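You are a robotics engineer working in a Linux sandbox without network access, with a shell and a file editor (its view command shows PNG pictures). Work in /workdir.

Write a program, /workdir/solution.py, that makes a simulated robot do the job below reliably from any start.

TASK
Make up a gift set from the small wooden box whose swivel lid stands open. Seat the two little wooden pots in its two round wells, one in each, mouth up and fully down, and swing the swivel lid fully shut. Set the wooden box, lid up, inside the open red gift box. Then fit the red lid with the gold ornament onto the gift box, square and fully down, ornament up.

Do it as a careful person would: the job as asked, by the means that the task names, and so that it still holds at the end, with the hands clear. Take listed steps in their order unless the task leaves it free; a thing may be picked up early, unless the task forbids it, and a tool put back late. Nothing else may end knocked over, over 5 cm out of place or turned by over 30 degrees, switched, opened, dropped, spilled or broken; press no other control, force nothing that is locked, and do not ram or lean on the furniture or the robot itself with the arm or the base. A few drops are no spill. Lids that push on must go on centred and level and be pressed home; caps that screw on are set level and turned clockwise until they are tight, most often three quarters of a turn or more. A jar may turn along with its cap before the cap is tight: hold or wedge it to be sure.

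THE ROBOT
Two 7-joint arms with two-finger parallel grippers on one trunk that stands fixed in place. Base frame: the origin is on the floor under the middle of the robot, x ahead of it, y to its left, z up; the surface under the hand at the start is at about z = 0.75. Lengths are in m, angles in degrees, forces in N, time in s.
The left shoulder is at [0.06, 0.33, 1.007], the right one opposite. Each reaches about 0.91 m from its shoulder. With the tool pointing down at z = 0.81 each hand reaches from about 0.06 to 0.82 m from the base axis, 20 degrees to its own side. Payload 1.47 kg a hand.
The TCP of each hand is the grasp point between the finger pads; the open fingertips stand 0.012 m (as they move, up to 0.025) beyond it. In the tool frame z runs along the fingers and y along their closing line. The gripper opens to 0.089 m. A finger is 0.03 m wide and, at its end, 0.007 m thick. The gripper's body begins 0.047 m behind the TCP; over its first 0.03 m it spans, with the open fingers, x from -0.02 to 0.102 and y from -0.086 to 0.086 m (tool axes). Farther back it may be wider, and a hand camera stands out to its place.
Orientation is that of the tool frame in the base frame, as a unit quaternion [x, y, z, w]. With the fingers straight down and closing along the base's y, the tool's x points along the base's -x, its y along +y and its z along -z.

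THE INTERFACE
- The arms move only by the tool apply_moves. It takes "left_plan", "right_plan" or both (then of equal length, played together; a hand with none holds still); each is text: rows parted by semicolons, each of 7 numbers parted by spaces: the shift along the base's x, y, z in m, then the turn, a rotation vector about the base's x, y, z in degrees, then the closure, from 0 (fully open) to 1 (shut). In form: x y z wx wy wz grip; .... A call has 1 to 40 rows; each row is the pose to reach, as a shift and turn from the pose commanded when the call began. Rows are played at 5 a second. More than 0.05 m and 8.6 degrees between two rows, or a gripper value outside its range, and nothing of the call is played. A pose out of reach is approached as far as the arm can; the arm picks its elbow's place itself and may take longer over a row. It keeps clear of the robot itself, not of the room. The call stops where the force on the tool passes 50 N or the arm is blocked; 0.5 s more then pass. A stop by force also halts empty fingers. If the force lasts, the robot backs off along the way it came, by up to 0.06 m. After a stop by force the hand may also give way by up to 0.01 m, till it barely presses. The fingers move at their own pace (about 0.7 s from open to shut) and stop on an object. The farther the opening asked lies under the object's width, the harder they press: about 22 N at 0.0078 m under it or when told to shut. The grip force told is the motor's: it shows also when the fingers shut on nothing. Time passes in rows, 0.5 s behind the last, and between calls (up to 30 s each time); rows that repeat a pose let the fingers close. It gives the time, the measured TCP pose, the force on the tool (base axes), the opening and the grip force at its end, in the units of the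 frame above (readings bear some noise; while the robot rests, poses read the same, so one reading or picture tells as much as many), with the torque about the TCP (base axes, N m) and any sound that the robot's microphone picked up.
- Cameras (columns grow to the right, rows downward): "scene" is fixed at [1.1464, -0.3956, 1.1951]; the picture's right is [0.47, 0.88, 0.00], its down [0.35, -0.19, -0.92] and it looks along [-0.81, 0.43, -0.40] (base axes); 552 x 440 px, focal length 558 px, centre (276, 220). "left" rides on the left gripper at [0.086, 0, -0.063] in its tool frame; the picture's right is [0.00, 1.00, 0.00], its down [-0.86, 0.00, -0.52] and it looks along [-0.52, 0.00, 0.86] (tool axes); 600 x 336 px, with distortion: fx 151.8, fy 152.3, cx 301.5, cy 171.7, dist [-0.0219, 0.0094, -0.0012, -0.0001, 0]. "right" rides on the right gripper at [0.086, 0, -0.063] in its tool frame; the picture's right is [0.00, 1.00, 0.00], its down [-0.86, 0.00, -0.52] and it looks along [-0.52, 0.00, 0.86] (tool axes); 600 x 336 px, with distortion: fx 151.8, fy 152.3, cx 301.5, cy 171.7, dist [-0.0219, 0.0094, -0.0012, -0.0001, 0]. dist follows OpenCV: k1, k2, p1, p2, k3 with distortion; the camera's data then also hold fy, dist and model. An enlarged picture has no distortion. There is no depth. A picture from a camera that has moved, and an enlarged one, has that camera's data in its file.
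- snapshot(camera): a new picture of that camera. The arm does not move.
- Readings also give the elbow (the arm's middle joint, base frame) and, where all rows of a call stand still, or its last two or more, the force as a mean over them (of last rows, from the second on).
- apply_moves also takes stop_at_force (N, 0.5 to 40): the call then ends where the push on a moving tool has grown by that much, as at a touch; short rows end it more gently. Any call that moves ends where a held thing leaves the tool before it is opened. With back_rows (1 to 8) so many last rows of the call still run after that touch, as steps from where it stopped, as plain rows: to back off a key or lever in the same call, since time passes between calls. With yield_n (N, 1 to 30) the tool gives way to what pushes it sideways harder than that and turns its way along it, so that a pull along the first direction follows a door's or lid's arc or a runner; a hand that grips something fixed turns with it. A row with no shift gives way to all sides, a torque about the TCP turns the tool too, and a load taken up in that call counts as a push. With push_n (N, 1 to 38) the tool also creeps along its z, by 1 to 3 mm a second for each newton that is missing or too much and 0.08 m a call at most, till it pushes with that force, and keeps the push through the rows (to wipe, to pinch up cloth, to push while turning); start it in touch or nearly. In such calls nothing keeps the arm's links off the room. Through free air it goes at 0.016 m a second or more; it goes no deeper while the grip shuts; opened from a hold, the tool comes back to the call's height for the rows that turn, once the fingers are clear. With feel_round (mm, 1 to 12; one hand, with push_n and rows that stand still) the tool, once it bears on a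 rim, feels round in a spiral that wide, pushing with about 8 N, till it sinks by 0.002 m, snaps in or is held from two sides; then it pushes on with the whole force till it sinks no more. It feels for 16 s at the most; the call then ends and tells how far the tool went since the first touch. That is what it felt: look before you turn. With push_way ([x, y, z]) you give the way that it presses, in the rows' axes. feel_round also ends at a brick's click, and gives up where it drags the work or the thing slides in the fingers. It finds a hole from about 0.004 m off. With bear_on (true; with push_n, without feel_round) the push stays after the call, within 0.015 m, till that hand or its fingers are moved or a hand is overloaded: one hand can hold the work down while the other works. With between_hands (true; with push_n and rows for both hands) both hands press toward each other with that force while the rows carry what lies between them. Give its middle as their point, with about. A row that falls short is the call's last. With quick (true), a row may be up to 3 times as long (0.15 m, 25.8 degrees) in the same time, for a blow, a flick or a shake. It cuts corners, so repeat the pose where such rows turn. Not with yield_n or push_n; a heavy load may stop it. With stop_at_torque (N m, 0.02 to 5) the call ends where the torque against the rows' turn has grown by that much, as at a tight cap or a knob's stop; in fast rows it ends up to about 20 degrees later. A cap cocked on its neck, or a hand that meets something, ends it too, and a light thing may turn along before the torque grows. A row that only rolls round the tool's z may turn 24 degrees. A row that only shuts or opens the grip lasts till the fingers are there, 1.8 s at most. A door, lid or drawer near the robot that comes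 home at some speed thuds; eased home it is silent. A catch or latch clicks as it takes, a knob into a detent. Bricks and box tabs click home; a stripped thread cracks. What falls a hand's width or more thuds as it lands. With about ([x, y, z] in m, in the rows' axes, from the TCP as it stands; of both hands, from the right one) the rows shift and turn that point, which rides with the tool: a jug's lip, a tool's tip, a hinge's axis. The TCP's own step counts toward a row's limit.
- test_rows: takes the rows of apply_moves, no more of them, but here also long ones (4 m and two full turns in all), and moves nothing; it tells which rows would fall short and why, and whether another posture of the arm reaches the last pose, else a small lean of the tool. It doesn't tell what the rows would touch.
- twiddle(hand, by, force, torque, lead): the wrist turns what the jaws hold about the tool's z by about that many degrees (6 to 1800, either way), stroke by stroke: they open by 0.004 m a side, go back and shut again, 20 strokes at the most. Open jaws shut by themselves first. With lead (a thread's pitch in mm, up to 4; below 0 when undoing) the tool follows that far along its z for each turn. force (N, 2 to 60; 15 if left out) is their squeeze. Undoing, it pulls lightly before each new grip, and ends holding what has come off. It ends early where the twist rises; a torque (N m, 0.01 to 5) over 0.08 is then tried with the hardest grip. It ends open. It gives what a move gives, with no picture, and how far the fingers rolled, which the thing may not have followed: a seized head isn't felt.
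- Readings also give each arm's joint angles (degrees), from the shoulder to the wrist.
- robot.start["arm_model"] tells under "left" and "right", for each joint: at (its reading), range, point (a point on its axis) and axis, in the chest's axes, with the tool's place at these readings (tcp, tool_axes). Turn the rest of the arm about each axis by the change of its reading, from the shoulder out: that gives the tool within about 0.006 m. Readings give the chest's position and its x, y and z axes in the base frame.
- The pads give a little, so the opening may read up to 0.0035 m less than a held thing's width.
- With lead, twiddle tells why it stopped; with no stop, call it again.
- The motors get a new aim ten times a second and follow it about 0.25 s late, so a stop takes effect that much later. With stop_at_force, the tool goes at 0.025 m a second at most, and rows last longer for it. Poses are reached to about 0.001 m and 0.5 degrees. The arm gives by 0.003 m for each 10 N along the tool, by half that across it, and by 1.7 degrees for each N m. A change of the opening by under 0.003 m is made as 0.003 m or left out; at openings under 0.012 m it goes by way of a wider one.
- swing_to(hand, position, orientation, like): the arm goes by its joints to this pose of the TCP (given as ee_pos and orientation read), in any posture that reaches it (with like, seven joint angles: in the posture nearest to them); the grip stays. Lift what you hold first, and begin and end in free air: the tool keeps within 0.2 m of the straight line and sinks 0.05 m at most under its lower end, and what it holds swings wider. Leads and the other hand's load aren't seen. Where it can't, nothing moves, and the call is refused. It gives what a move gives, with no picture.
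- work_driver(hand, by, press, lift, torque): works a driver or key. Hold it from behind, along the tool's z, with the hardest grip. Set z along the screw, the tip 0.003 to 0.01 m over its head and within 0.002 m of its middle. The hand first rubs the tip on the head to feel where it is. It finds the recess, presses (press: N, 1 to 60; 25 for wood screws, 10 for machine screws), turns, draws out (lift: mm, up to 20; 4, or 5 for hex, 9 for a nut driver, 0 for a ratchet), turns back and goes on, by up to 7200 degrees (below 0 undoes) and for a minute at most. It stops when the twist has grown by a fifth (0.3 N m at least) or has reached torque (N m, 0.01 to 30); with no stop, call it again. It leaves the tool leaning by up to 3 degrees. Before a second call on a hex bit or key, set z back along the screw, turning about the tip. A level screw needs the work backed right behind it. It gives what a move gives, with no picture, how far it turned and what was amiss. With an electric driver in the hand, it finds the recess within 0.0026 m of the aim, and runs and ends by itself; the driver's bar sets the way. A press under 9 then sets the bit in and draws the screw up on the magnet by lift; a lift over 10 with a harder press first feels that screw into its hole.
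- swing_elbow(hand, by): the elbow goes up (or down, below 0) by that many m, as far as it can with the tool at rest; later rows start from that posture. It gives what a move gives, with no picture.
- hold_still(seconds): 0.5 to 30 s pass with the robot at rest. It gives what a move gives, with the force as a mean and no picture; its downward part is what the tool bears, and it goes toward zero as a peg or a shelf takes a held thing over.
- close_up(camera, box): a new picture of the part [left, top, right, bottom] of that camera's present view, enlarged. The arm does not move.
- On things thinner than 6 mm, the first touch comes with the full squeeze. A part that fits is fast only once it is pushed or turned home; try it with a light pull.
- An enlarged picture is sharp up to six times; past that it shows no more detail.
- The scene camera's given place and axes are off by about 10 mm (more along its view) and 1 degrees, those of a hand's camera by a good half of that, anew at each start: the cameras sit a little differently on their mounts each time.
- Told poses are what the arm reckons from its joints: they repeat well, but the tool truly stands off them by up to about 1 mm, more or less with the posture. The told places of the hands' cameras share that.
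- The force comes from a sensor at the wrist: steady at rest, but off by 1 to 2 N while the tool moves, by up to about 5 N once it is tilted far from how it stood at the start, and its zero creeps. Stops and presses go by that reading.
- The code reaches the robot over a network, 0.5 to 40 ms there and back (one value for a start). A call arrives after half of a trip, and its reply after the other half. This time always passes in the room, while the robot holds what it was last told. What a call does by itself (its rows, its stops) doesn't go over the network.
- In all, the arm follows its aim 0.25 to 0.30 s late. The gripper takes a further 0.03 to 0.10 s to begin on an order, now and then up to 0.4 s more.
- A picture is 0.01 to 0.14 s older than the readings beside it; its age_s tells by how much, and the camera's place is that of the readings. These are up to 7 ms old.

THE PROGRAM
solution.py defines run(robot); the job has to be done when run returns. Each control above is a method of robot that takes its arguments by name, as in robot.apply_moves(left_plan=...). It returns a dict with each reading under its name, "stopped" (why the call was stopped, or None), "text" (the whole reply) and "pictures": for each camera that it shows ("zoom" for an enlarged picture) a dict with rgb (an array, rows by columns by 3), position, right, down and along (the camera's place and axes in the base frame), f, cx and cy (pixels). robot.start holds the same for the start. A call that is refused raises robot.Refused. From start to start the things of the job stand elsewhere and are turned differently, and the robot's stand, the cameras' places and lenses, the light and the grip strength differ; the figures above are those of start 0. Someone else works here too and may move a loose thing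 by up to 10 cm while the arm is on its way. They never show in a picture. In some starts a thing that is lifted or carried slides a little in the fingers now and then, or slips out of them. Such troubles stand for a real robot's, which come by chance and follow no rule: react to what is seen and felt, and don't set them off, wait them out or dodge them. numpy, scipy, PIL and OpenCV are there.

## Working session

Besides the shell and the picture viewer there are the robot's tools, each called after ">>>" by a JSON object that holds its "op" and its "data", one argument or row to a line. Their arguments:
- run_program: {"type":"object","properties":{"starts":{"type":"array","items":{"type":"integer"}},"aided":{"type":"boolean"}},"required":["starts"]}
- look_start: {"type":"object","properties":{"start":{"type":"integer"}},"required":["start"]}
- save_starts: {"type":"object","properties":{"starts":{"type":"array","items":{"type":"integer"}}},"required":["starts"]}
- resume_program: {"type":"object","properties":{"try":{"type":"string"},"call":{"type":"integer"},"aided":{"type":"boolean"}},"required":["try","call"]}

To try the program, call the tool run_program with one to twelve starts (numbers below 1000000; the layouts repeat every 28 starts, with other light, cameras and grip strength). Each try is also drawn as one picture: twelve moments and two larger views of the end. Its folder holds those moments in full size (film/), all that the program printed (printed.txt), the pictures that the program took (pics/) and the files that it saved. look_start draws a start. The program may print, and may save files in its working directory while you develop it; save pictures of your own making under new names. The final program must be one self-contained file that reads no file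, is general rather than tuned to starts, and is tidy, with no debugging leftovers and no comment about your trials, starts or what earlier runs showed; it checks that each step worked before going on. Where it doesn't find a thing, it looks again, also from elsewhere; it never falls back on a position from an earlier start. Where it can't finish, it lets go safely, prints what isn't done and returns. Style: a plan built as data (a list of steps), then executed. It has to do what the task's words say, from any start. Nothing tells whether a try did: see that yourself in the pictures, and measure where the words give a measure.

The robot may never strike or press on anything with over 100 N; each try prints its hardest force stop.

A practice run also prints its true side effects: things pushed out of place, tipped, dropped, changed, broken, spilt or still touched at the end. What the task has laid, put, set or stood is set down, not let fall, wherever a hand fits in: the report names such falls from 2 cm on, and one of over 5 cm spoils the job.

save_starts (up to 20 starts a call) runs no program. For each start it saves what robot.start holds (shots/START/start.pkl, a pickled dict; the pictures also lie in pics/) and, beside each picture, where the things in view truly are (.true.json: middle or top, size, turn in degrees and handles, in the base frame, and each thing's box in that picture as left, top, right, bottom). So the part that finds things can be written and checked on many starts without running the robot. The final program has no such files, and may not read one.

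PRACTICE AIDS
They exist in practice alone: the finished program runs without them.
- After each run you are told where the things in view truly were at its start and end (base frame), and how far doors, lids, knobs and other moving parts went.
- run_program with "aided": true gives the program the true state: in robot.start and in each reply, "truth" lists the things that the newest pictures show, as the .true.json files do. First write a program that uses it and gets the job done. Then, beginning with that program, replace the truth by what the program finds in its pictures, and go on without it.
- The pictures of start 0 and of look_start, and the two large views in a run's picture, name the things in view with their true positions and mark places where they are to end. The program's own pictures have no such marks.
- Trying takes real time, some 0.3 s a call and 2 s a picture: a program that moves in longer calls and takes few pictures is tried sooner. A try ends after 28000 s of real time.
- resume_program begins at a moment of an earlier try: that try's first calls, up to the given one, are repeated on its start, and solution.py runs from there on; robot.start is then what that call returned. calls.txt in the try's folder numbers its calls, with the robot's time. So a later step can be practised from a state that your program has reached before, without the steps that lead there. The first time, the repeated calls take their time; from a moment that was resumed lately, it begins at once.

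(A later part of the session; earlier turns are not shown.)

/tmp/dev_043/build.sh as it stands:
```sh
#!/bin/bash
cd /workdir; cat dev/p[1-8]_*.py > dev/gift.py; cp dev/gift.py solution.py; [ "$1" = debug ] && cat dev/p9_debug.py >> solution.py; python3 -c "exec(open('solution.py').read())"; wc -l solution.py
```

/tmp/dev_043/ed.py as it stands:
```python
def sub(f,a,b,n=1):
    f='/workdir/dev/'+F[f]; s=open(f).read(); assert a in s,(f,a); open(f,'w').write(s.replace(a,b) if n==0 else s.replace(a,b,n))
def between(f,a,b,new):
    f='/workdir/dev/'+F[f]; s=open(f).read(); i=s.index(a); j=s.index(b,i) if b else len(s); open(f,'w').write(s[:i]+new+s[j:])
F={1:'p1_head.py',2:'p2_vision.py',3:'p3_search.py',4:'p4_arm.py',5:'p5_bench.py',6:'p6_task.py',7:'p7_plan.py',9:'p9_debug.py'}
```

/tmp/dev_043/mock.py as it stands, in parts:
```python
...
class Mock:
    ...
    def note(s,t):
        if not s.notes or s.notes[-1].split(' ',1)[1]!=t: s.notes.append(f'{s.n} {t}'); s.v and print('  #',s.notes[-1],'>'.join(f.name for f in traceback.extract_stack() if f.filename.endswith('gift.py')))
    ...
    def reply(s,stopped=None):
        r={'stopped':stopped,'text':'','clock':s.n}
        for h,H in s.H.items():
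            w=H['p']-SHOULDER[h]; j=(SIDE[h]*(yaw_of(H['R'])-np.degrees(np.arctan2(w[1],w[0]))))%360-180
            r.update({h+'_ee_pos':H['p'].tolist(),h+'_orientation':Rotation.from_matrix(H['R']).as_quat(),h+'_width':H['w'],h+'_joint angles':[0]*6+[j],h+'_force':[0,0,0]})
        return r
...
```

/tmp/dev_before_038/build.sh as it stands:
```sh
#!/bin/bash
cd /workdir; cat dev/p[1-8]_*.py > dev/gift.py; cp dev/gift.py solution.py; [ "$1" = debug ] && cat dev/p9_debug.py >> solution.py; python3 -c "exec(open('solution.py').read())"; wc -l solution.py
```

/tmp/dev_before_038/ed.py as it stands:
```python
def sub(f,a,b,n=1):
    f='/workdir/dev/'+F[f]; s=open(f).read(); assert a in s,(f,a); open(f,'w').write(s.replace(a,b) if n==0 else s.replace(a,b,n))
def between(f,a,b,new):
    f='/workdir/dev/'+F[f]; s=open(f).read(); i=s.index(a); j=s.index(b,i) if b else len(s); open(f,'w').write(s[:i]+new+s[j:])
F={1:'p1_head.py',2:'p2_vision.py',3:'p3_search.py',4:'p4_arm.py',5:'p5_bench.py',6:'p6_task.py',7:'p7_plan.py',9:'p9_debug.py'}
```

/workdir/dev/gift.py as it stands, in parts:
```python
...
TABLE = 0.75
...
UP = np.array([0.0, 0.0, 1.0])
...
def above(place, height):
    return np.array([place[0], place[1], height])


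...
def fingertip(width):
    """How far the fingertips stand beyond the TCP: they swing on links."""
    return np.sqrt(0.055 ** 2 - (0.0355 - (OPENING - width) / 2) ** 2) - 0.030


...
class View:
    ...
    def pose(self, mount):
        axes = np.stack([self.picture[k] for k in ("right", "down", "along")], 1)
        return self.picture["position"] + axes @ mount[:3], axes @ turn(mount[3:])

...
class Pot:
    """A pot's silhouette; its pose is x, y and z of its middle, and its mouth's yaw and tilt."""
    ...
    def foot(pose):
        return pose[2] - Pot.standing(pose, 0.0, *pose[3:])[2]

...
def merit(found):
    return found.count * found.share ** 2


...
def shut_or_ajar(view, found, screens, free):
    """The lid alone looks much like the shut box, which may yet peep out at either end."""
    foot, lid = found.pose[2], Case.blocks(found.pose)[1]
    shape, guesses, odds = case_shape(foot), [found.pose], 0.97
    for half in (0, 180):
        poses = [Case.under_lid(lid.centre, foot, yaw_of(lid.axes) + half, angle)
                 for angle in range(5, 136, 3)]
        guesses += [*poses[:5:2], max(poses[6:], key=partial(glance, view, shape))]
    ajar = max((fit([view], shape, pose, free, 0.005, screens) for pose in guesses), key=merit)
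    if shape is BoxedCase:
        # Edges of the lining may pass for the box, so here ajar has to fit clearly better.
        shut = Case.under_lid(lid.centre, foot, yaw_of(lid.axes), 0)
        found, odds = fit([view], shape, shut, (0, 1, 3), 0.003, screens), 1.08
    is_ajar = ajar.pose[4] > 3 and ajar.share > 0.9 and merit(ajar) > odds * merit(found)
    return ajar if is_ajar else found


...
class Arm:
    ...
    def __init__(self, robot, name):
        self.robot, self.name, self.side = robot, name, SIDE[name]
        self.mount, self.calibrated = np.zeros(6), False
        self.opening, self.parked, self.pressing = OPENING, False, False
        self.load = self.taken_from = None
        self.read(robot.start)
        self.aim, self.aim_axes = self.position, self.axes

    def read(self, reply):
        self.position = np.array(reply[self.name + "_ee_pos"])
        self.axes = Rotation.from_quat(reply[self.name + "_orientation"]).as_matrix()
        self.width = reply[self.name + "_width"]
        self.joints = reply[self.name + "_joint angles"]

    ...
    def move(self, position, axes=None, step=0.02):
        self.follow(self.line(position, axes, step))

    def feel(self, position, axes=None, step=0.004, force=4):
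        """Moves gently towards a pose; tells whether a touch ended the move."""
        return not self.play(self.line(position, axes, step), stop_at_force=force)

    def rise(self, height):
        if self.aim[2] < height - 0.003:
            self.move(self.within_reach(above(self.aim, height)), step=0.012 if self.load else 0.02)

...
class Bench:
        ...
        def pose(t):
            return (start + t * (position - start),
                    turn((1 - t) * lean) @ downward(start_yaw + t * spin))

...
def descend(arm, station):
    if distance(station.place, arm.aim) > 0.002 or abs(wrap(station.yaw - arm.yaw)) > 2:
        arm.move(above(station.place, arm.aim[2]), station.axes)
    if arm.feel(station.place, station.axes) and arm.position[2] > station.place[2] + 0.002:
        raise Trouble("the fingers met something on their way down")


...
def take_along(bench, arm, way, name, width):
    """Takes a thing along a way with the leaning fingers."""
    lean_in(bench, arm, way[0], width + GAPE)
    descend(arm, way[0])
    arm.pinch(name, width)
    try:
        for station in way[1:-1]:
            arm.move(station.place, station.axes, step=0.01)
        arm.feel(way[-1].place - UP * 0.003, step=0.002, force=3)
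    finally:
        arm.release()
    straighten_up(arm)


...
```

```bash
cd /workdir && cat /tmp/aj.py; echo ------; cat /tmp/aj2.py; echo -----; cat dev/mock.py
```

```text
import sys,glob,os; sys.path.insert(0,'/workdir/dev')
from L import *
import multiprocessing as mp
cv2.setNumThreads(1)
def job(run):
    try: L=load(run)
    except Exception as e: return []
    out=[]
    for e in L.values():
        if 'st' not in e or e.get('case') is None or 'gift' not in e or 'cal' not in e: continue
        st=[s for s in e['st'] if s!='close_up']
        if st[-1] not in('look_at_case','pack_case') or e['case'][4]>30 or e.get('held'): continue
        l=truth(e,'swivel lid'); now=l[0]['now'] if l else None
        v=view(e); guess=e['case']; shape=case_shape(guess[2]); free=(0,1,3,4)
        screens=[w.grown(.002) for w in Bench.gift_walls(type('B',(),dict(gift=e['gift'])))]
        f0=fit([v],shape,guess,free,.007,screens)
        if f0.share<.55: continue
        lid=Case.blocks(f0.pose)[1]
        found=f0 if f0.pose[4]<5 else fit([v],shape,Case.under_lid(lid.centre,guess[2],yaw_of(lid.axes),0),(0,1,3),.003,screens)
        guesses=[]
        for half in (0,180):
            poses=[Case.under_lid(lid.centre,guess[2],yaw_of(lid.axes)+half,a) for a in range(5,136,3)]
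            guesses+=[*poses[:5:2],max(poses[6:],key=partial(glance,v,shape))]
        ajar=max((fit([v],shape,p,free,.005,screens) for p in guesses),key=merit)
        said=ajar.pose[4]>3 and ajar.share>.9 and merit(ajar)>.97*merit(found)
        n=lambda p:shape.outline(p,v.eye).weight.sum()
        g0,g1=glance(v,shape,found.pose),glance(v,shape,ajar.pose)
        out.append((run,e['n'],shape.__name__,now,bool(said),round(found.pose[4],1),round(ajar.pose[4],1),round(ajar.share,2),round(g0/n(found.pose),2),round(g1-g0,1),round(n(ajar.pose)-n(found.pose),1)))
    return out
runs=[os.path.basename(os.path.dirname(f)) for f in sorted(glob.glob('/workdir/runs/0[2-4]*/log.pkl'))]
with mp.Pool(2) as p: R=sum(p.map(job,runs),[])
pickle.dump(R,open('/tmp/aj.pkl','wb'))
print(Counter((r[2],r[4]) for r in R))
for r in R:
    if r[4] or (r[3] or 0)>1.5 or r[5]>3: print(*r)
------
import sys,glob,os; sys.path.insert(0,'/workdir/dev')
from L import *
import multiprocessing as mp
cv2.setNumThreads(1)
R=pickle.load(open('/tmp/aj.pkl','rb'))
def job(run):
    L=load(run); out=[]
    for r in R:
        if r[0]!=run: continue
        e=L[r[1]]; screens=[w.grown(.002) for w in Bench.gift_walls(type('B',(),dict(gift=e['gift'])))]
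        f=fit_case(view(e),e['case'],.007,screens)
        if not f or (f.pose[4]>3)!=((r[3] or 0)>3): out.append((r[:4],f and (round(f.pose[4],1),round(f.share,2))))
    return out
with mp.Pool(2) as p: print(*sum(p.map(job,sorted({r[0] for r in R})),[]),sep='\n')
print(len(R))
-----
"""Kinematic stand-in for the robot: checks the program's logic and planning only."""
import sys,pickle,json,glob,io,contextlib,traceback,os
os.environ['OMP_NUM_THREADS']='1'; os.environ['OPENBLAS_NUM_THREADS']='1'
sys.path.insert(0,'/workdir/dev')
import gift as G
from gift import *
cv2.setNumThreads(1)
import os; HARD=os.environ.get('HARD')
def layout(n):
    T={}
    for k in (n%28,n%28+28):
        for f in glob.glob(f'/workdir/shots/{k}/**/*.true.json',recursive=True):
            d=json.load(open(f)); d=d if isinstance(d,list) else d.get('things',d)
            for t in d:
                if 'centre' in t and t['centre'][0]<.8 and t['centre'][2]<.79: T[t['name'],tuple(t['centre'])]=t
    g=lambda nm:[t for (a,_),t in T.items() if a==nm]
    c,gi,co=g('filled wooden box')[0],g('red gift box')[0],g('red gift box lid')[0]
    return (np.array([*c['centre'][:2],.75,c['yaw'],120.]),np.array([*gi['centre'][:2],.79,90.,0,0]),
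            np.array([*co['centre'][:2],.75+COVER[2],co['yaw'],0,0]),[Pot.standing(t['centre'],.75) for t in g('wooden pot')][:2])
class Mock:
    class Refused(Exception): pass
    def __init__(s,n,events=(),verbose=False):
        s.rng=np.random.default_rng(n); s.start=pickle.load(open(f'/workdir/shots/{n%28}/start.pkl','rb'))
        s.case,s.gift,s.cover,s.pots=layout(n); s.front=s.gift[0]-.2; s.back=s.gift[0]+.16
        s.H={}; s.notes=[]; s.events=dict(events); s.n=0; s.v=verbose
        for h in SIDE:
            p=np.array(s.start[h+'_ee_pos']); R=Rotation.from_quat(s.start[h+'_orientation']).as_matrix(); c=s.start['pictures'][h]; c['dist']=[0]*5
            s.H[h]=dict(p=p,R=R,w=OPENING,held=None,cp=R.T@(c['position']-p),cR=R.T@np.stack([c[k] for k in('right','down','along')],1),m=s.rng.normal(0,1,6)*([.003]*3+[.3]*3),run=0)
    def note(s,t):
        if not s.notes or s.notes[-1].split(' ',1)[1]!=t: s.notes.append(f'{s.n} {t}'); s.v and print('  #',s.notes[-1],'>'.join(f.name for f in traceback.extract_stack() if f.filename.endswith('gift.py')))
    def walls(s):
        b=Bench.__new__(Bench); b.gift=s.gift; return b.gift_walls()
    def knob(s):
        b=Cover.blocks(s.cover)[0]; return Block(b.world([0,0,b.half[2]+.008]),b.axes,np.array([.0085,.0085,.008]))
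    def things(s):
        return {'case':Case.blocks(s.case),'gift':s.walls(),'cover':Cover.blocks(s.cover)+[s.knob()],0:Pot.blocks(s.pots[0]),1:Pot.blocks(s.pots[1]),
                'stock':[Block(np.array([s.back+.1,0,.75]),np.eye(3),np.array([.1,.45,.135]))]}
    def pose(s,k): return s.pots[k] if k in(0,1) else getattr(s,k)
    def inside(s,k): return [i for i in(0,1) if k in('case','gift') and Case.blocks(s.case)[0].gap(s.pots[i][:3])<0 and (k=='case' or abs(s.case[2]-.754)<1e-4)]+(['case'] if k=='gift' and abs(s.case[2]-.754)<1e-4 else [])
    def shift(s,k,d,dy=0,c=None,I=None):
        c=s.pose(k)[:3].copy() if c is None else c
        for j in [k]+(s.inside(k) if I is None else I):
            p=s.pose(j); p[:3]=c+about_z(dy)@(p[:3]-c)+d; p[3]+=dy
    def support(s,k):
        p=s.pose(k); g=Gift.blocks(s.gift)[0]; z=.754 if g.gap(above(p,.77))<0 else .75
        if k=='cover':
            if distance(p,s.gift)>.16: return .75
            return .794-COVER[2] if distance(p,s.gift)<.003 and abs(wrap(p[3]-s.gift[3],180))<1.2 else .79
        if k in(0,1):
            b,l=Case.blocks(s.case)
            if p[2]>l.centre[2] and l.gap(above(p,l.centre[2]))<0: return s.case[2]+.0327
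            if b.gap(above(p,b.centre[2]))<0: return s.case[2]+(.0025 if min(distance(p,Case.well(s.case,i)) for i in(0,1))<.004 else .026)
        return z
    def bottom(s,k):
        p=s.pose(k)
        if k in(0,1): t=np.radians(p[4]); return p[2]-(.0089*abs(np.sin(t))+np.hypot(.0077*np.sin(t),.0085*np.cos(t)))
        return p[2]-(COVER[2] if k=='cover' else 0)
    def settle(s,k):
        if k in(0,1): s.pots[k][4]=0 if s.pots[k][4]<70 else 90 if s.pots[k][4]<110 else 180
        d=s.support(k)-s.bottom(k); s.shift(k,UP*d); return -d
    def displace(s,k,r):
        I=s.inside(k)
        for _ in range(200):
            d=np.array([*heading(s.rng.uniform(-40,100) if HARD else s.rng.uniform(0,360))*s.rng.uniform(.6 if HARD and _<100 else .3,1)*r,0]); dy=s.rng.uniform(-40,40); s.shift(k,d,dy,I=I); T=s.things()
            if s.pose(k)[0]>s.front+(.02 if k in(0,1) else .05) and clearance(skin(T[k]),[b for j in T if j!=k and j not in I for b in T[j]]+(Gift.blocks(s.gift) if k!='gift' else []))>.002 and not (k=='gift' and any(s.support(j)==.754 and s.bottom(j)<.752 for j in(0,1,'case'))): return
            s.shift(k,-d,-dy,I=I)
    def reply(s,stopped=None):
        r={'stopped':stopped,'text':'','clock':s.n}
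        for h,H in s.H.items():
            w=H['p']-SHOULDER[h]; j=(SIDE[h]*(yaw_of(H['R'])-np.degrees(np.arctan2(w[1],w[0]))))%360-180
            r.update({h+'_ee_pos':H['p'].tolist(),h+'_orientation':Rotation.from_matrix(H['R']).as_quat(),h+'_width':H['w'],h+'_joint angles':[0]*6+[j],h+'_force':[0,0,0]})
        return r
    def step(s,h,p,R,guard):
        H=s.H[h]; k=H['held']; dR=R@H['R'].T; dy=wrap(yaw_of(R)-yaw_of(H['R'])); old=H['p']; d=p-old
        wr=p-R[:,2]*.15; 
        if np.hypot(max(distance(wr,SHOULDER[h])-.076,0),wr[2]+.097-1.007)>.655: s.note('out of reach'); return 'short'
        if k=='lid': s.case[4]=max(s.case[4]+dy,0)
        elif k in(0,1):
            q=s.pots[k]; a=dR@Pot.axes(q)[:,2]; q[:3]=p+dR@(q[:3]-old); q[3:]=np.degrees([np.arctan2(a[1],a[0]),np.arccos(np.clip(a[2],-1,1))])
        elif k is not None: q=s.pose(k); s.shift(k,p+dR@(q[:3]-old)-q[:3],dy)
        H['p'],H['R']=p,R
        if abs(s.reply()[h+'_joint angles'][6])>176: s.note('WRIST LIMIT')
        for j in list(s.events):
            if j[0]=='move' and j[1]!=k and distance(p,s.pose(j[1]))<.05 and p[2]<s.events[j]: del s.events[j]; s.displace(j[1],.1); s.note(f'moved {j[1]}')
            if j[0]=='slip' and j[1]==k:
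                H['run']+=np.linalg.norm(d)
                if H['run']>s.events[j][0]:
                    e=s.events.pop(j); H['held']=None; H['w']-=.01
                    if k in(0,1): s.pots[k][3:]=s.rng.uniform(0,360),e[1]
                    if len(e)>2: q=s.pose(k); s.shift(k,np.array([*e[2](s)[:2],q[2]])-q[:3]); s.settle(k)
                    else: s.shift(k,UP*(.75-s.bottom(k))); s.displace(k,.08)
                    s.note(f'slipped {k}'); return 'left'
        if k not in(None,'lid') and s.bottom(k)<s.support(k)-2e-4 and d[2]<1e-5:
            if not guard or s.bottom(k)<s.support(k)-.003: s.note(f'LOAD {k} RAMMED')
            if guard: return 'force'
        if p[2]<.93:
            pts=p+hand_skin(round(H['w'],3))@R.T
            if pts[:,2].min()<.75:
                s.note('TABLE'); 
                if guard and d[2]<0: return 'force'
            for j,bl in s.things().items():
                if j==k or (k=='lid' and j in('case',0,1)): continue
                q=pts
                if j=='case': q=pts[np.min([np.linalg.norm(pts[:,:2]-Case.well(s.case,i)[:2],axis=1) for i in(0,1)],0)>.019]
                if clearance(q,bl)<-2e-4:
                    if j in(0,1) and s.pots[j][4]==90 and abs(d[2])<1e-4:
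                        s.pots[j][4]=0 if d[:2]@heading(s.pots[j][3])<0 else 180
                        if j not in s.inside('case'): s.pots[j][:2]+=unit(d[:2])*.017
                        s.settle(j); s.note('toppled'); continue
                    if not(j in s.inside('case')+['case','cover'] and H['w']<.01 and guard): s.note(f'HIT {j}')
                    if guard and d[2]<1e-5: return 'force'
                if k not in(None,'lid') and abs(d[2])<.3*np.linalg.norm(d) and j not in s.inside(k) and (k,j)!=('cover','gift') and (k,j) not in((0,'case'),(1,'case')) and not(k=='cover' and j in s.inside('gift')) and clearance(skin(s.things()[k],.02),bl)<-5e-4: s.note(f'LOAD HIT {j}')
    def fingers(s,h,w):
        H=s.H[h]; k=H['held']
        if k is not None:
            if w>H['w']:
                H['held']=None; H['w']=w
                if k!='lid' and s.settle(k)>.024: s.note(f'DROPPED {k}')
            return
        if w<H['w']:
            b,l=Case.blocks(s.case); kn=s.knob()
            for k,c,wd,ln,top in [(i,s.pots[i][:3],.033,.015,0) for i in(0,1) if i not in s.inside('case')]+[('case',b.centre,.048,.05,.013),('lid',l.centre,.048,.05,.003),('cover',kn.centre,.024,.012,.006)]:
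                q=(c-H['p'])@H['R']
                if abs(q[0])<ln and abs(q[1])<H['w']/2-wd/2+.001 and -.02<q[2]<fingertip(wd)+top and w<wd<H['w']:
                    H['held'],H['w'],H['run']=k,wd,0
                    if k!='lid': s.shift(k,-H['R'][:,1]*q[1])
                    return
        H['w']=w
    def apply_moves(s,left_plan=None,right_plan=None,stop_at_force=None,**kw):
        s.n+=1; h='left' if left_plan else 'right'; H=s.H[h]; p0,R0=H['p'],H['R']; rows=np.array([r.split() for r in (left_plan or right_plan).split(';')],float)
        assert len(rows)<=40 and rows[:,6].min()>=0 and rows[:,6].max()<=1,'bad rows'
        if [f.name for f in traceback.extract_stack()[-4:-2]]==['drag','follow']:
            pts=p0+hand_skin(0.0)@R0.T; T=s.things(); k=min(('case','cover'),key=lambda j:clearance(pts,T[j]))
            if clearance(pts,T[k])<.002: s.shift(k,rows[-1,:3]*(.8,.8,0))
            else: s.note('DRAG MISSED')
            H['p']=p0+rows[-1,:3]+UP*.0005; return s.reply()
        for r in rows:
            p,R=p0+r[:3],turn(r[3:6])@R0; a,A=H['p'],H['R']; tv=turn_vector(R@A.T)
            assert np.linalg.norm(p-a)<.05 and np.linalg.norm(tv)<8.6,'row too long'
            s.fingers(h,(1-r[6])*OPENING); m=int(np.linalg.norm(p-a)/(.001 if stop_at_force else .01))+1
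            for t in np.arange(1,m+1)/m:
                why=s.step(h,a+t*(p-a),turn(t*tv)@A,stop_at_force)
                if why: return s.reply(None if why=='short' else why)
        return s.reply()
    def test_rows(s,**kw): return {'text':'all rows are reached'}
    def hold_still(s,seconds): s.n+=1; return s.reply()
    def swing_to(s,hand,position,orientation,like):
        s.n+=1; H=s.H[hand]
        if H['held'] is not None: s.note('SWING WITH LOAD')
        H['p'],H['R']=np.array(position),Rotation.from_quat(orientation).as_matrix(); return s.reply()
    def render(s,h,f,fy,cx,cy,W,Ht):
        s.n+=1; H=s.H[h]; pos=H['p']+H['R']@H['cp']; A=H['R']@H['cR']; e=pos+A@H['m'][:3]; B=A@turn(H['m'][3:])
        u,v=np.meshgrid(np.arange(W)+.5,np.arange(Ht)+.5); D=unit(np.stack([(u-cx)/f,(v-cy)/fy,u*0+1],-1).reshape(-1,3)@B.T)
        t=np.where(D[:,2]<-.01,(.75-e[2])/np.minimum(D[:,2],-.01),9); x=e[0]+t*D[:,0]
        C=np.tile(np.array([105.,95,80]),(len(D),1)); C[x<s.front+.008]=(200,170,110); C[(x<s.front)|(t>2)]=(80,82,95)
        def near(c,r): q=c-e; return np.flatnonzero((q@q-(D@q)**2<r*r))
        def box(b,col,hole=False):
            i=near(b.centre,np.linalg.norm(b.half)); o=b.local(e); d=D[i]@b.axes+1e-12; a,c=(-b.half-o)/d,(b.half-o)/d; lo=np.minimum(a,c); en=lo.max(1)
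            ok=(en<np.maximum(a,c).min(1))&(en>0)&(en<t[i]); i,en,top=i[ok],en[ok],lo[ok].argmax(1)==2
            t[i]=en; C[i]=np.array(col)*np.where(top,1,.8)[:,None]
            for w in(0,1) if hole else ():
                c=Case.well(s.case,w)[:2]; j=i[top&(np.linalg.norm(e[:2]+en[:,None]*D[i,:2]-c,axis=1)<.019)]; C[j]=(95,75,45)
                d=D[j,:2]; q=e[:2]-c; aa=(d*d).sum(1); bb=d@q; t[j]=(-bb+np.sqrt(np.abs(bb*bb-aa*(q@q-.019**2))))/aa
        T=s.things(); box(T['case'][0],(200,170,125),True); box(T['case'][1],(210,180,135)); box(T['stock'][0],(10,110,170))
        for b in T['gift']+T['cover'][:1]: box(b,(150,15,30))
        box(T['cover'][1],(190,160,60)); box(Block(above(s.gift,.752),about_z(s.gift[3]),np.array([.08,.076,.002])),(185,165,105))
        for b in hand_blocks(H['p'],H['R'],H['w'])[:4]: box(b,(25,25,25))
        for p in s.pots:
            i=near(p[:3],.018); ax=Pot.axes(p); o=(e-p[:3])@ax; d=D[i]@ax; k=np.full(len(i),np.linalg.norm(o)-.018)
            for _ in range(30):
                q=o+k[:,None]*d; r=np.hypot(q[:,0],q[:,1]); sd=np.hypot(np.maximum(r-.0089,0),q[:,2]*.0077/.0085)-.0077; k+=sd
            ok=(sd<1e-4)&(k<t[i]); t[i[ok]]=k[ok]; C[i[ok]]=np.where(((r<POT_MOUTH)&(q[:,2]>0))[ok,None],(110,90,50),(220,195,135))
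        im=cv2.GaussianBlur(C.reshape(Ht,W,3).astype(np.uint8),(0,0),.7); s.last=im
        return dict(rgb=im,position=pos,right=A[:,0],down=A[:,1],along=A[:,2],f=f,fy=fy,cx=cx,cy=cy)
    def snapshot(s,camera):
        c=s.start['pictures'][camera]; return {'pictures':{camera:s.render(camera,c['f'],c['fy'],c['cx'],c['cy'],600,336)}}
    def close_up(s,camera,box):
        c=s.start['pictures'][camera]; k=min(600/(box[2]-box[0]),336/(box[3]-box[1]))
        return {'pictures':{'zoom':s.render(camera,c['f']*k,c['fy']*k,(c['cx']-box[0])*k,(c['cy']-box[1])*k,int((box[2]-box[0])*k),int((box[3]-box[1])*k))}}
    def ok(s):
        return (len(s.inside('case'))==2 and all(p[4]==0 for p in s.pots) and s.case[4]<2 and abs(s.case[2]-.754)<1e-3 and s.cover[2]<.795 and distance(s.cover,s.gift)<.004)
def events(n,kind):
    r=np.random.default_rng(n+999); K=[0,1,'case','gift','cover']; E={}
    for k in kind.split('+'):
        if k=='move': E['move',K[r.integers(5)]]=r.choice([.9,.86,.835])
        if k.startswith('move:'): E['move',k[5:] if k[5:] in K else int(k[5:])]=r.choice([.89,.86,.835])
        if k=='slip': E['slip',[0,1,'case','cover'][r.integers(4)]]=(r.uniform(.04,.15),0)
        if k in('side','flip'): E['slip',int(r.integers(2))]=(r.uniform(.04,.1),90 if k=='side' else 180)
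        if k.startswith('ingift'): d=r.uniform(-.058,.058,2); E['slip',0]=(.06,int(k[6:] or 0),lambda s:s.gift[:2]+d)
        if k.startswith('onlid'): E['slip',0]=(.06,int(k[5:] or 0),lambda s:Case.blocks(s.case)[1].centre)
        if k=='inwell': E['slip',0]=(.06,90,lambda s:max((Case.well(s.case,i) for i in(0,1)),key=lambda w:distance(w,s.pots[1])))
        if k=='caseingift': E['slip','case']=(.2,0,lambda s:s.gift)
        if k=='coveronrim': E['slip','cover']=(.1,0,lambda s:s.gift+.01)
    return E
def one(a,verbose=False):
    n,kind=a
    try: m=Mock(n,events(n,kind),verbose)
    except IndexError: return f'{n} (no layout)'
    if len(m.pots)<2: return f'{n} (no layout)'
    o=io.StringIO()
    try:
        with contextlib.redirect_stdout(sys.stdout if verbose else o): G.run(m)
    except Exception: o.write('CRASH '+' '.join(traceback.format_exc().split('\n')[-7:]))
    msg=[l.split(': ')[-1] if not l.startswith(('CRASH','Not')) else l[:40 if l[0]=='N' else 900] for l in o.getvalue().split('\n') if l and not l.startswith('The gift')]
    bad=[x for x in m.notes if x.split()[1].isupper() or 'reach' in x]
    if verbose: cv2.imwrite('/workdir/dev/m.png',m.last[...,::-1]); print(np.round(m.case,3),np.round(m.gift,3),np.round(m.cover,3),np.round(m.pots,3),m.front)
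    return f"{n} ok" if m.ok() and not bad and (kind!='none' or not msg) else f"\n{n} {'ok' if m.ok() else 'FAIL'} {m.notes[:4]} {list(dict.fromkeys(msg))}\n"
if __name__=='__main__':
    kind=sys.argv[1]; N=range(int(sys.argv[2]),int(sys.argv[3])) if len(sys.argv)>3 else None
    if N is None: print(one((int(sys.argv[2]),kind),True))
    else:
        from multiprocessing import Pool
        R=Pool().map(one,[(n,kind) for n in N],1); print(kind,sum(r.endswith(' ok') for r in R),'clean of',len(R),''.join(r for r in R if not r.endswith(' ok')).replace('\n\n','\n'))
```

```bash
cd /workdir && cp -r dev /tmp/dev_048 && python3 - <<'E'
import sys; sys.path.insert(0,'dev')
from ed import *
sub(4,'''        self.mount, self.calibrated = np.zeros(6), False
''','''        self.mount, self.calibrated, self.droop = np.zeros(6), False, 0.0
''')
sub(4,'''np.array(reply[self.name + "_ee_pos"])
''','''np.array(reply[self.name + "_ee_pos"]) - UP * self.droop
''')
sub(4,'''    def rise(self, height):
''','''    def gauge(self, surface):
        """Finds how far the hand droops under its told pose, by touching a surface just below."""
        place, contact = self.aim, surface + fingertip(self.width)
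        if self.feel(above(place, contact - 0.006), step=0.002, force=3):
            error = self.position[2] - contact
            self.droop, self.aim = self.droop + error, self.aim - UP * error
        self.move(place)

    def rise(self, height):
''')
sub(6,'''    descend(arm, way[0])
    pot = bench.pots.pop(0)
''','''    descend(arm, way[0])
    pot = bench.pots.pop(0)
    if Pot.foot(pot) < TABLE + 0.001:
        arm.gauge(TABLE)
''')
sub(3,'''    is_ajar = ajar.pose[4] > 3 and ajar.share > 0.9 and merit(ajar) > odds * merit(found)
    return ajar if is_ajar else found
''','''    is_sound = ajar.share > min(0.9, odds * found.share + 0.06)
    return ajar if is_sound and ajar.pose[4] > 3 and merit(ajar) > odds * merit(found) else found
''')
E
dev/build.sh debug && python3 /tmp/aj.py | tail -30 && python3 /tmp/aj2.py
```

```text
2087 solution.py
030_start53 103 Case 77.5 True -0.6 77.1 0.93 0.81 92.1 104.8
030_start53 106 Case 77.5 True -0.8 77.6 1.0 0.85 59.8 90.8
030_start54 125 Case 2.1 False 2.4 2.4 1.0 0.88 0.0 0.0
030_start54 127 Case 2.1 False 2.5 1.5 0.98 0.88 1.1 1.1
031_start58 161 Case 11.1 True -0.8 11.2 0.98 0.83 0.3 0.3
031_start58 163 Case 11.1 True -0.8 11.2 1.0 0.84 1.4 1.3
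031_start58 176 Case 11.1 True -0.8 11.3 0.99 0.83 1.0 1.3
031_start58 178 Case 11.1 True -0.8 11.2 0.99 0.83 1.3 1.3
031_start58 191 Case 11.1 True 0.8 11.2 0.98 0.83 1.2 1.2
031_start58 193 Case 11.1 True 0.9 11.2 1.0 0.84 4.3 4.2
031_start58 206 Case 11.1 True 0.0 11.2 0.99 0.86 38.5 47.1
031_start58 208 Case 11.1 True 0.0 11.2 1.0 0.83 12.4 14.2
031_start62 118 Case 5.2 True -4.6 5.2 1.0 0.86 1.0 1.0
037_start66 71 Case None True -0.8 3.7 1.0 0.88 -8.2 -8.1
042_start77 89 Case 1.6 False 1.0 1.6 0.98 0.89 -4.4 -4.9
042_start77 92 Case 1.6 False 0.7 1.6 1.0 0.89 -5.4 -6.1
045_start6 288 BoxedCase 26.7 True 0.0 26.7 0.98 0.75 63.3 90.0
045_start6 290 BoxedCase 26.7 True 0.0 26.6 1.0 0.7 58.3 83.0
045_start6 431 Case 1.8 False 0.9 1.5 0.62 0.34 0.0 0.0
047_start8 226 BoxedCase 0.1 True 1.7 7.0 0.95 0.6 6.9 20.0
047_start8 238 BoxedCase 0.1 True 1.3 5.3 0.98 0.59 4.1 10.0
047_start8 240 BoxedCase 0.1 True 0.0 9.7 0.93 0.57 9.3 32.0
047_start8 250 BoxedCase 0.3 True -2.3 3.0 1.0 0.65 0.0 0.0
047_start8 264 BoxedCase 0.3 True 0.9 4.4 0.98 0.67 3.2 6.0
047_start8 276 BoxedCase 0.3 True 1.9 4.7 0.98 0.66 4.8 9.0
047_start8 278 BoxedCase 0.3 True 0.3 4.7 0.98 0.66 5.9 11.0
048_start96 96 Case 21.8 False -0.6 21.4 0.88 0.81 34.7 37.9
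048_start96 99 Case 21.8 True 0.8 21.8 0.96 0.82 18.1 18.5
048_start96 111 Case 21.8 True 0.0 21.5 0.95 0.84 58.2 66.5
048_start96 113 Case 21.8 True 0.0 21.8 1.0 0.83 25.5 29.4
(('030_start53', 128, 'Case', 0.0), None)
(('036_start58', 104, 'Case', 0.0), None)
(('037_start66', 71, 'Case', None), (np.float64(3.7), np.float64(1.0)))
(('037_start69', 117, 'Case', None), None)
(('040_start41', 151, 'Case', -0.0), None)
(('042_start87', 108, 'Case', -0.0), None)
(('045_start4', 274, 'Case', -0.0), None)
(('045_start6', 431, 'Case', 1.8), None)
(('047_start3', 70, 'Case', -0.0), None)
(('047_start8', 380, 'Case', -0.0), None)
(('047_start8', 401, 'Case', -0.0), None)
(('047_start8', 422, 'Case', -0.0), None)
444
```

```bash
cd /workdir && python3 - <<'E'
import sys; sys.path.insert(0,'dev')
from ed import *
sub(3,'''min(0.9, odds * found.share + 0.06)''','''min(0.9, found.share + 0.03)''')
s=open('dev/mock.py').read()
s=s.replace("s.note('TABLE'); ","any(f.name=='gauge' for f in traceback.extract_stack()) or s.note('TABLE')")
open('dev/mock.py','w').write(s)
E
dev/build.sh debug && python3 /tmp/aj2.py && python3 dev/mock.py none 0 8
```

```text
2087 solution.py
(('030_start53', 128, 'Case', 0.0), None)
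(('036_start58', 104, 'Case', 0.0), None)
(('037_start66', 71, 'Case', None), (np.float64(3.7), np.float64(1.0)))
(('037_start69', 117, 'Case', None), None)
(('040_start41', 151, 'Case', -0.0), None)
(('042_start87', 108, 'Case', -0.0), None)
(('045_start4', 274, 'Case', -0.0), None)
(('045_start6', 431, 'Case', 1.8), None)
(('047_start3', 70, 'Case', -0.0), None)
(('047_start8', 380, 'Case', -0.0), None)
(('047_start8', 401, 'Case', -0.0), None)
(('047_start8', 422, 'Case', -0.0), None)
444
none 8 clean of 8 
```

>>> {"op": "run_program", "data": {
  "starts": [96,53,73,101,102,103],
  "aided": true
}}

```text
start 96: the program ran to its end; ended at 274 s after 170 calls; force stops 0; side effects: none; picture: runs/049_start96/film.png
truly, at the start (base frame, m): wooden pot middle [0.411, -0.333, 0.758], turned 20.0 degrees; pin end well top [0.558, -0.244, 0.752], turned 98.0 degrees; wooden pot middle [0.448, -0.28, 0.758], turned -6.0 degrees; free end well top [0.552, -0.199, 0.752], turned 98.0 degrees; swivel lid middle [0.557, -0.306, 0.78], turned to 120.0 degrees (shut 0.0, open 135.0); filled wooden box middle [0.555, -0.222, 0.763], turned 98.0 degrees; red gift box top [0.57, 0.08, 0.753], turned 90.0 degrees; red gift box lid middle [0.525, 0.334, 0.777], turned -13.0 degrees; red gift box middle [0.57, 0.08, 0.77], turned 90.0 degrees; wrapped parcel middle [0.766, -0.237, 0.868], turned 93.0 degrees; wrapped parcel middle [0.765, -0.238, 0.834], turned 93.0 degrees; wrapped parcel middle [0.763, -0.238, 0.801], turned 92.0 degrees; wrapped parcel middle [0.76, 0.085, 0.801], turned 91.0 degrees; swivel lid middle [0.824, -0.48, 0.866], turned to 0.0 degrees (shut 0.0, open 135.0); wrapped parcel middle [0.756, -0.031, 0.834], turned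 92.0 degrees; wrapped parcel middle [0.763, 0.192, 0.801], turned 89.0 degrees
truly, at the end (base frame, m): pin end well top [0.571, 0.057, 0.756], turned 90.0 degrees; free end well top [0.571, 0.103, 0.756], turned 90.0 degrees; swivel lid middle [0.571, 0.08, 0.784], turned to 0.0 degrees (shut 0.0, open 135.0); filled wooden box middle [0.571, 0.08, 0.767], turned 90.0 degrees; red gift box top [0.571, 0.08, 0.753], turned 90.0 degrees; red gift box lid middle [0.571, 0.081, 0.783], turned -90.0 degrees; cut sheet of wrapping foil middle [0.48, -0.7, 0.75], its own corners [[0.574, -0.775, 0.751], [0.566, -0.615, 0.751], [0.386, -0.625, 0.75], [0.395, -0.784, 0.75]], 100% lying open
truly, parts that move: swivel lid turns from 0 (shut) to 135 (open) degrees: 120 at the start, 120 to 120 on the way, 120 at the end; swivel lid turns from 0 (shut) to 135 (open) degrees: 0 at the start, 0 to 0 on the way, 0 at the end; swivel lid turns from 0 (shut) to 135 (open) degrees: 0 at the start, 0 to 0 on the way, 0 at the end; swivel lid turns from 0 (shut) to 135 (open) degrees: 120 at the start, -0 to 120 on the way, 0 at the end; swivel lid turns from 0 (shut) to 135 (open) degrees: -0 at the start, -0 to -0 on the way, -0 at the end
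seat a pot in the well by the pin: the fingers did not close on the pot
The gift set is made up.
cpu 36

start 53: the program ran to its end; ended at 268 s after 170 calls; force stops 0; side effects: none; picture: runs/049_start53/film.png
truly, at the start (base frame, m): wooden pot middle [0.582, -0.393, 0.758], turned -149.0 degrees; pin end well top [0.56, -0.21, 0.752], turned 131.0 degrees; wooden pot middle [0.516, -0.302, 0.758], turned -43.0 degrees; free end well top [0.53, -0.176, 0.752], turned 131.0 degrees; swivel lid middle [0.593, -0.263, 0.78], turned to 120.0 degrees (shut 0.0, open 135.0); filled wooden box middle [0.545, -0.193, 0.763], turned 131.0 degrees; red gift box top [0.62, -0.02, 0.753], turned 90.0 degrees; red gift box lid middle [0.543, 0.18, 0.777], turned 168.0 degrees; wrapped parcel middle [0.816, -0.337, 0.868], turned 93.0 degrees; red gift box middle [0.62, -0.02, 0.77], turned 90.0 degrees; wrapped parcel middle [0.815, -0.338, 0.834], turned 93.0 degrees; wrapped parcel middle [0.813, -0.338, 0.801], turned 92.0 degrees; wrapped parcel middle [0.811, -0.338, 0.767], turned 93.0 degrees; wrapped parcel middle [0.81, -0.234, 0.834], turned 92.0 degrees; wrapped parcel middle [0.809, -0.233, 0.801], turned 91.0 degrees; wrapped parcel middle [0.871, -0.334, 0.834], turned 92.0 degrees
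truly, at the end (base frame, m): pin end well top [0.623, -0.045, 0.756], turned 90.0 degrees; free end well top [0.622, 0.0, 0.756], turned 90.0 degrees; swivel lid middle [0.623, -0.023, 0.784], turned to 0.0 degrees (shut 0.0, open 135.0); filled wooden box middle [0.623, -0.023, 0.767], turned 90.0 degrees; red gift box top [0.621, -0.02, 0.753], turned 90.0 degrees; red gift box lid middle [0.622, -0.02, 0.783], turned 90.0 degrees; cut sheet of wrapping foil middle [0.53, -0.8, 0.75], its own corners [[0.624, -0.875, 0.751], [0.616, -0.715, 0.751], [0.436, -0.725, 0.75], [0.445, -0.884, 0.75]], 100% lying open
truly, parts that move: swivel lid turns from 0 (shut) to 135 (open) degrees: 120 at the start, -0 to 120.5 on the way, 0 at the end
seat a pot in the other well: the fingers did not close on the pot
The gift set is made up.
cpu 35

start 73: the program ran to its end; ended at 279 s after 168 calls; force stops 0; side effects: none; picture: runs/049_start73/film.png
truly, at the start (base frame, m): wooden pot middle [0.439, -0.024, 0.758], turned 77.0 degrees; pin end well top [0.527, -0.387, 0.752], turned 8.0 degrees; wooden pot middle [0.448, -0.132, 0.758], turned -94.0 degrees; free end well top [0.573, -0.381, 0.752], turned 8.0 degrees; swivel lid middle [0.466, -0.386, 0.78], turned to 120.0 degrees (shut 0.0, open 135.0); filled wooden box middle [0.55, -0.384, 0.763], turned 8.0 degrees; red gift box top [0.57, 0.03, 0.753], turned 90.0 degrees; red gift box lid middle [0.558, 0.379, 0.777], turned 36.0 degrees; red gift box middle [0.57, 0.03, 0.77], turned 90.0 degrees; wrapped parcel middle [0.756, -0.081, 0.834], turned 92.0 degrees; wrapped parcel middle [0.76, 0.034, 0.801], turned 90.0 degrees; wrapped parcel middle [0.755, -0.08, 0.801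], turned 92.0 degrees; wrapped parcel middle [0.759, -0.184, 0.834], turned 92.0 degrees; wrapped parcel middle [0.766, -0.288, 0.868], turned 93.0 degrees; wrapped parcel middle [0.76, 0.033, 0.767], turned 90.0 degrees; wrapped parcel middle [0.754, -0.079, 0.767], turned 93.0 degrees
truly, at the end (base frame, m): pin end well top [0.569, 0.007, 0.756], turned 90.0 degrees; free end well top [0.569, 0.053, 0.756], turned 90.0 degrees; swivel lid middle [0.569, 0.03, 0.784], turned to 0.1 degrees (shut 0.0, open 135.0); filled wooden box middle [0.569, 0.03, 0.767], turned 90.0 degrees; red gift box top [0.569, 0.03, 0.753], turned 90.0 degrees; red gift box lid middle [0.568, 0.029, 0.783], turned -90.0 degrees; cut sheet of wrapping foil middle [0.48, -0.75, 0.75], its own corners [[0.574, -0.825, 0.751], [0.566, -0.665, 0.751], [0.386, -0.675, 0.75], [0.394, -0.835, 0.75]], 100% lying open
truly, parts that move: swivel lid turns from 0 (shut) to 135 (open) degrees: 120 at the start, -0 to 120.6 on the way, 0.1 at the end; swivel lid turns from 0 (shut) to 135 (open) degrees: 120 at the start, 120 to 120 on the way, 120 at the end; swivel lid turns from 0 (shut) to 135 (open) degrees: 0 at the start, 0 to 0 on the way, 0 at the end
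seat a pot in the other well: the fingers did not close on the pot
The gift set is made up.
cpu 36

start 101: the program ran to its end; ended at 354 s after 204 calls; force stops 0; side effects: none; picture: runs/049_start101/film.png
truly, at the start (base frame, m): wooden pot middle [0.439, -0.024, 0.758], turned 77.0 degrees; pin end well top [0.527, -0.387, 0.752], turned 8.0 degrees; wooden pot middle [0.448, -0.132, 0.758], turned -94.0 degrees; free end well top [0.573, -0.381, 0.752], turned 8.0 degrees; swivel lid middle [0.466, -0.386, 0.78], turned to 120.0 degrees (shut 0.0, open 135.0); filled wooden box middle [0.55, -0.384, 0.763], turned 8.0 degrees; red gift box top [0.57, 0.03, 0.753], turned 90.0 degrees; red gift box lid middle [0.558, 0.379, 0.777], turned 36.0 degrees; red gift box middle [0.57, 0.03, 0.77], turned 90.0 degrees; wrapped parcel middle [0.756, -0.081, 0.834], turned 92.0 degrees; wrapped parcel middle [0.76, 0.034, 0.801], turned 90.0 degrees; wrapped parcel middle [0.755, -0.08, 0.801], turned 92.0 degrees; wrapped parcel middle [0.76, 0.033, 0.767], turned 90.0 degrees; wrapped parcel middle [0.763, 0.142, 0.801], turned 89.0 degrees; wrapped parcel middle [0.754, -0.079, 0.767], turned 93.0 degrees; wrapped parcel middle [0.759, -0.184, 0.834], turned 92.0 degrees
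truly, at the end (base frame, m): pin end well top [0.569, 0.009, 0.756], turned 90.0 degrees; free end well top [0.569, 0.055, 0.756], turned 90.0 degrees; swivel lid middle [0.569, 0.032, 0.784], turned to 0.0 degrees (shut 0.0, open 135.0); filled wooden box middle [0.569, 0.032, 0.767], turned 90.0 degrees; red gift box top [0.57, 0.03, 0.753], turned 90.0 degrees; red gift box lid middle [0.569, 0.03, 0.783], turned -90.0 degrees; cut sheet of wrapping foil middle [0.48, -0.75, 0.75], its own corners [[0.574, -0.825, 0.751], [0.566, -0.665, 0.751], [0.386, -0.675, 0.75], [0.394, -0.835, 0.75]], 100% lying open
truly, parts that move: swivel lid turns from 0 (shut) to 135 (open) degrees: 120 at the start, 0 to 120.7 on the way, 0 at the end; swivel lid turns from 0 (shut) to 135 (open) degrees: 120 at the start, 120 to 120 on the way, 120 at the end; swivel lid turns from 0 (shut) to 135 (open) degrees: 0 at the start, 0 to 0 on the way, 0 at the end; swivel lid turns from 0 (shut) to 135 (open) degrees: 120 at the start, 120 to 120 on the way, 120 at the end; swivel lid turns from 0 (shut) to 135 (open) degrees: -0 at the start, -0 to -0 on the way, 0 at the end; swivel lid turns from 0 (shut) to 135 (open) degrees: 0 at the start, 0 to 0 on the way, 0 at the end; swivel lid turns from 0 (shut) to 135 (open) degrees: 0 at the start, 0 to 0 on the way, 0 at the end
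seat a pot in the well by the pin: the fingers did not close on the pot
seat a pot in the other well: the pot slipped out of the fingers
The gift set is made up.
cpu 51

start 102: the program ran to its end; ended at 206 s after 135 calls; force stops 0; side effects: none; picture: runs/049_start102/film.png
truly, at the start (base frame, m): wooden pot middle [0.642, -0.273, 0.758], turned -162.0 degrees; pin end well top [0.522, -0.225, 0.752], turned -43.0 degrees; wooden pot middle [0.54, -0.135, 0.758], turned -61.0 degrees; free end well top [0.555, -0.256, 0.752], turned -43.0 degrees; swivel lid middle [0.484, -0.176, 0.78], turned to 120.0 degrees (shut 0.0, open 135.0); filled wooden box middle [0.538, -0.241, 0.763], turned -43.0 degrees; red gift box top [0.62, 0.08, 0.753], turned 90.0 degrees; red gift box lid middle [0.545, 0.378, 0.777], turned 169.0 degrees; red gift box middle [0.62, 0.08, 0.77], turned 90.0 degrees; wrapped parcel middle [0.816, -0.237, 0.868], turned 93.0 degrees; wrapped parcel middle [0.815, -0.238, 0.834], turned 93.0 degrees
truly, at the end (base frame, m): pin end well top [0.62, 0.104, 0.756], turned -90.0 degrees; free end well top [0.62, 0.058, 0.756], turned -90.0 degrees; swivel lid middle [0.62, 0.081, 0.784], turned to 0.1 degrees (shut 0.0, open 135.0); filled wooden box middle [0.62, 0.081, 0.767], turned -90.0 degrees; red gift box top [0.619, 0.081, 0.753], turned 90.0 degrees; red gift box lid middle [0.618, 0.08, 0.783], turned 90.0 degrees; cut sheet of wrapping foil middle [0.53, -0.7, 0.75], its own corners [[0.624, -0.775, 0.751], [0.616, -0.615, 0.751], [0.436, -0.625, 0.75], [0.445, -0.784, 0.75]], 100% lying open
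truly, parts that move: swivel lid turns from 0 (shut) to 135 (open) degrees: 120 at the start, -0 to 120.2 on the way, 0.1 at the end; swivel lid turns from 0 (shut) to 135 (open) degrees: 120 at the start, 120 to 120 on the way, 120 at the end; swivel lid turns from 0 (shut) to 135 (open) degrees: 0 at the start, 0 to 0 on the way, 0 at the end; swivel lid turns from 0 (shut) to 135 (open) degrees: 0 at the start, 0 to 0 on the way, 0 at the end
The gift set is made up.
cpu 23

start 103: the program ran to its end; ended at 279 s after 177 calls; force stops 0; side effects: none; picture: runs/049_start103/film.png
truly, at the start (base frame, m): wooden pot middle [0.416, -0.016, 0.758], turned -41.0 degrees; pin end well top [0.4, -0.122, 0.752], turned -56.0 degrees; wooden pot middle [0.617, -0.217, 0.758], turned 61.0 degrees; free end well top [0.426, -0.16, 0.752], turned -56.0 degrees; swivel lid middle [0.375, -0.066, 0.78], turned to 120.0 degrees (shut 0.0, open 135.0); filled wooden box middle [0.413, -0.141, 0.763], turned -56.0 degrees; red gift box top [0.57, 0.08, 0.753], turned 90.0 degrees; red gift box lid middle [0.477, 0.36, 0.777], turned 16.0 degrees; wrapped parcel middle [0.766, -0.237, 0.868], turned 93.0 degrees; wrapped parcel middle [0.765, -0.238, 0.834], turned 93.0 degrees; wrapped parcel middle [0.759, -0.134, 0.834], turned 92.0 degrees; wrapped parcel middle [0.763, -0.238, 0.801], turned 92.0 degrees; wrapped parcel middle [0.759, -0.133, 0.801], turned 91.0 degrees; red gift box middle [0.57, 0.08, 0.77], turned 90.0 degrees; wrapped parcel middle [0.761, -0.238, 0.767], turned 93.0 degrees; wrapped parcel middle [0.82, -0.234, 0.834], turned 92.0 degrees
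truly, at the end (base frame, m): pin end well top [0.572, 0.101, 0.756], turned -90.0 degrees; free end well top [0.572, 0.056, 0.756], turned -90.0 degrees; swivel lid middle [0.572, 0.079, 0.784], turned to 0.1 degrees (shut 0.0, open 135.0); filled wooden box middle [0.572, 0.079, 0.767], turned -90.0 degrees; red gift box top [0.573, 0.079, 0.753], turned 90.0 degrees; red gift box lid middle [0.573, 0.078, 0.783], turned -90.0 degrees; cut sheet of wrapping foil middle [0.48, -0.7, 0.75], its own corners [[0.574, -0.775, 0.751], [0.566, -0.615, 0.751], [0.386, -0.625, 0.75], [0.395, -0.784, 0.75]], 100% lying open
truly, parts that move: swivel lid turns from 0 (shut) to 135 (open) degrees: 120 at the start, -0 to 120.3 on the way, 0.1 at the end; swivel lid turns from 0 (shut) to 135 (open) degrees: 120 at the start, 120 to 120 on the way, 120 at the end; swivel lid turns from 0 (shut) to 135 (open) degrees: 0 at the start, 0 to 0 on the way, 0 at the end; swivel lid turns from 0 (shut) to 135 (open) degrees: -0 at the start, -0 to -0 on the way, -0 at the end; swivel lid turns from 0 (shut) to 135 (open) degrees: 0.1 at the start, 0.1 to 0.1 on the way, 0.1 at the end
set the wooden box in the gift box: the swivel lid stands ajar
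The gift set is made up.
cpu 37
```

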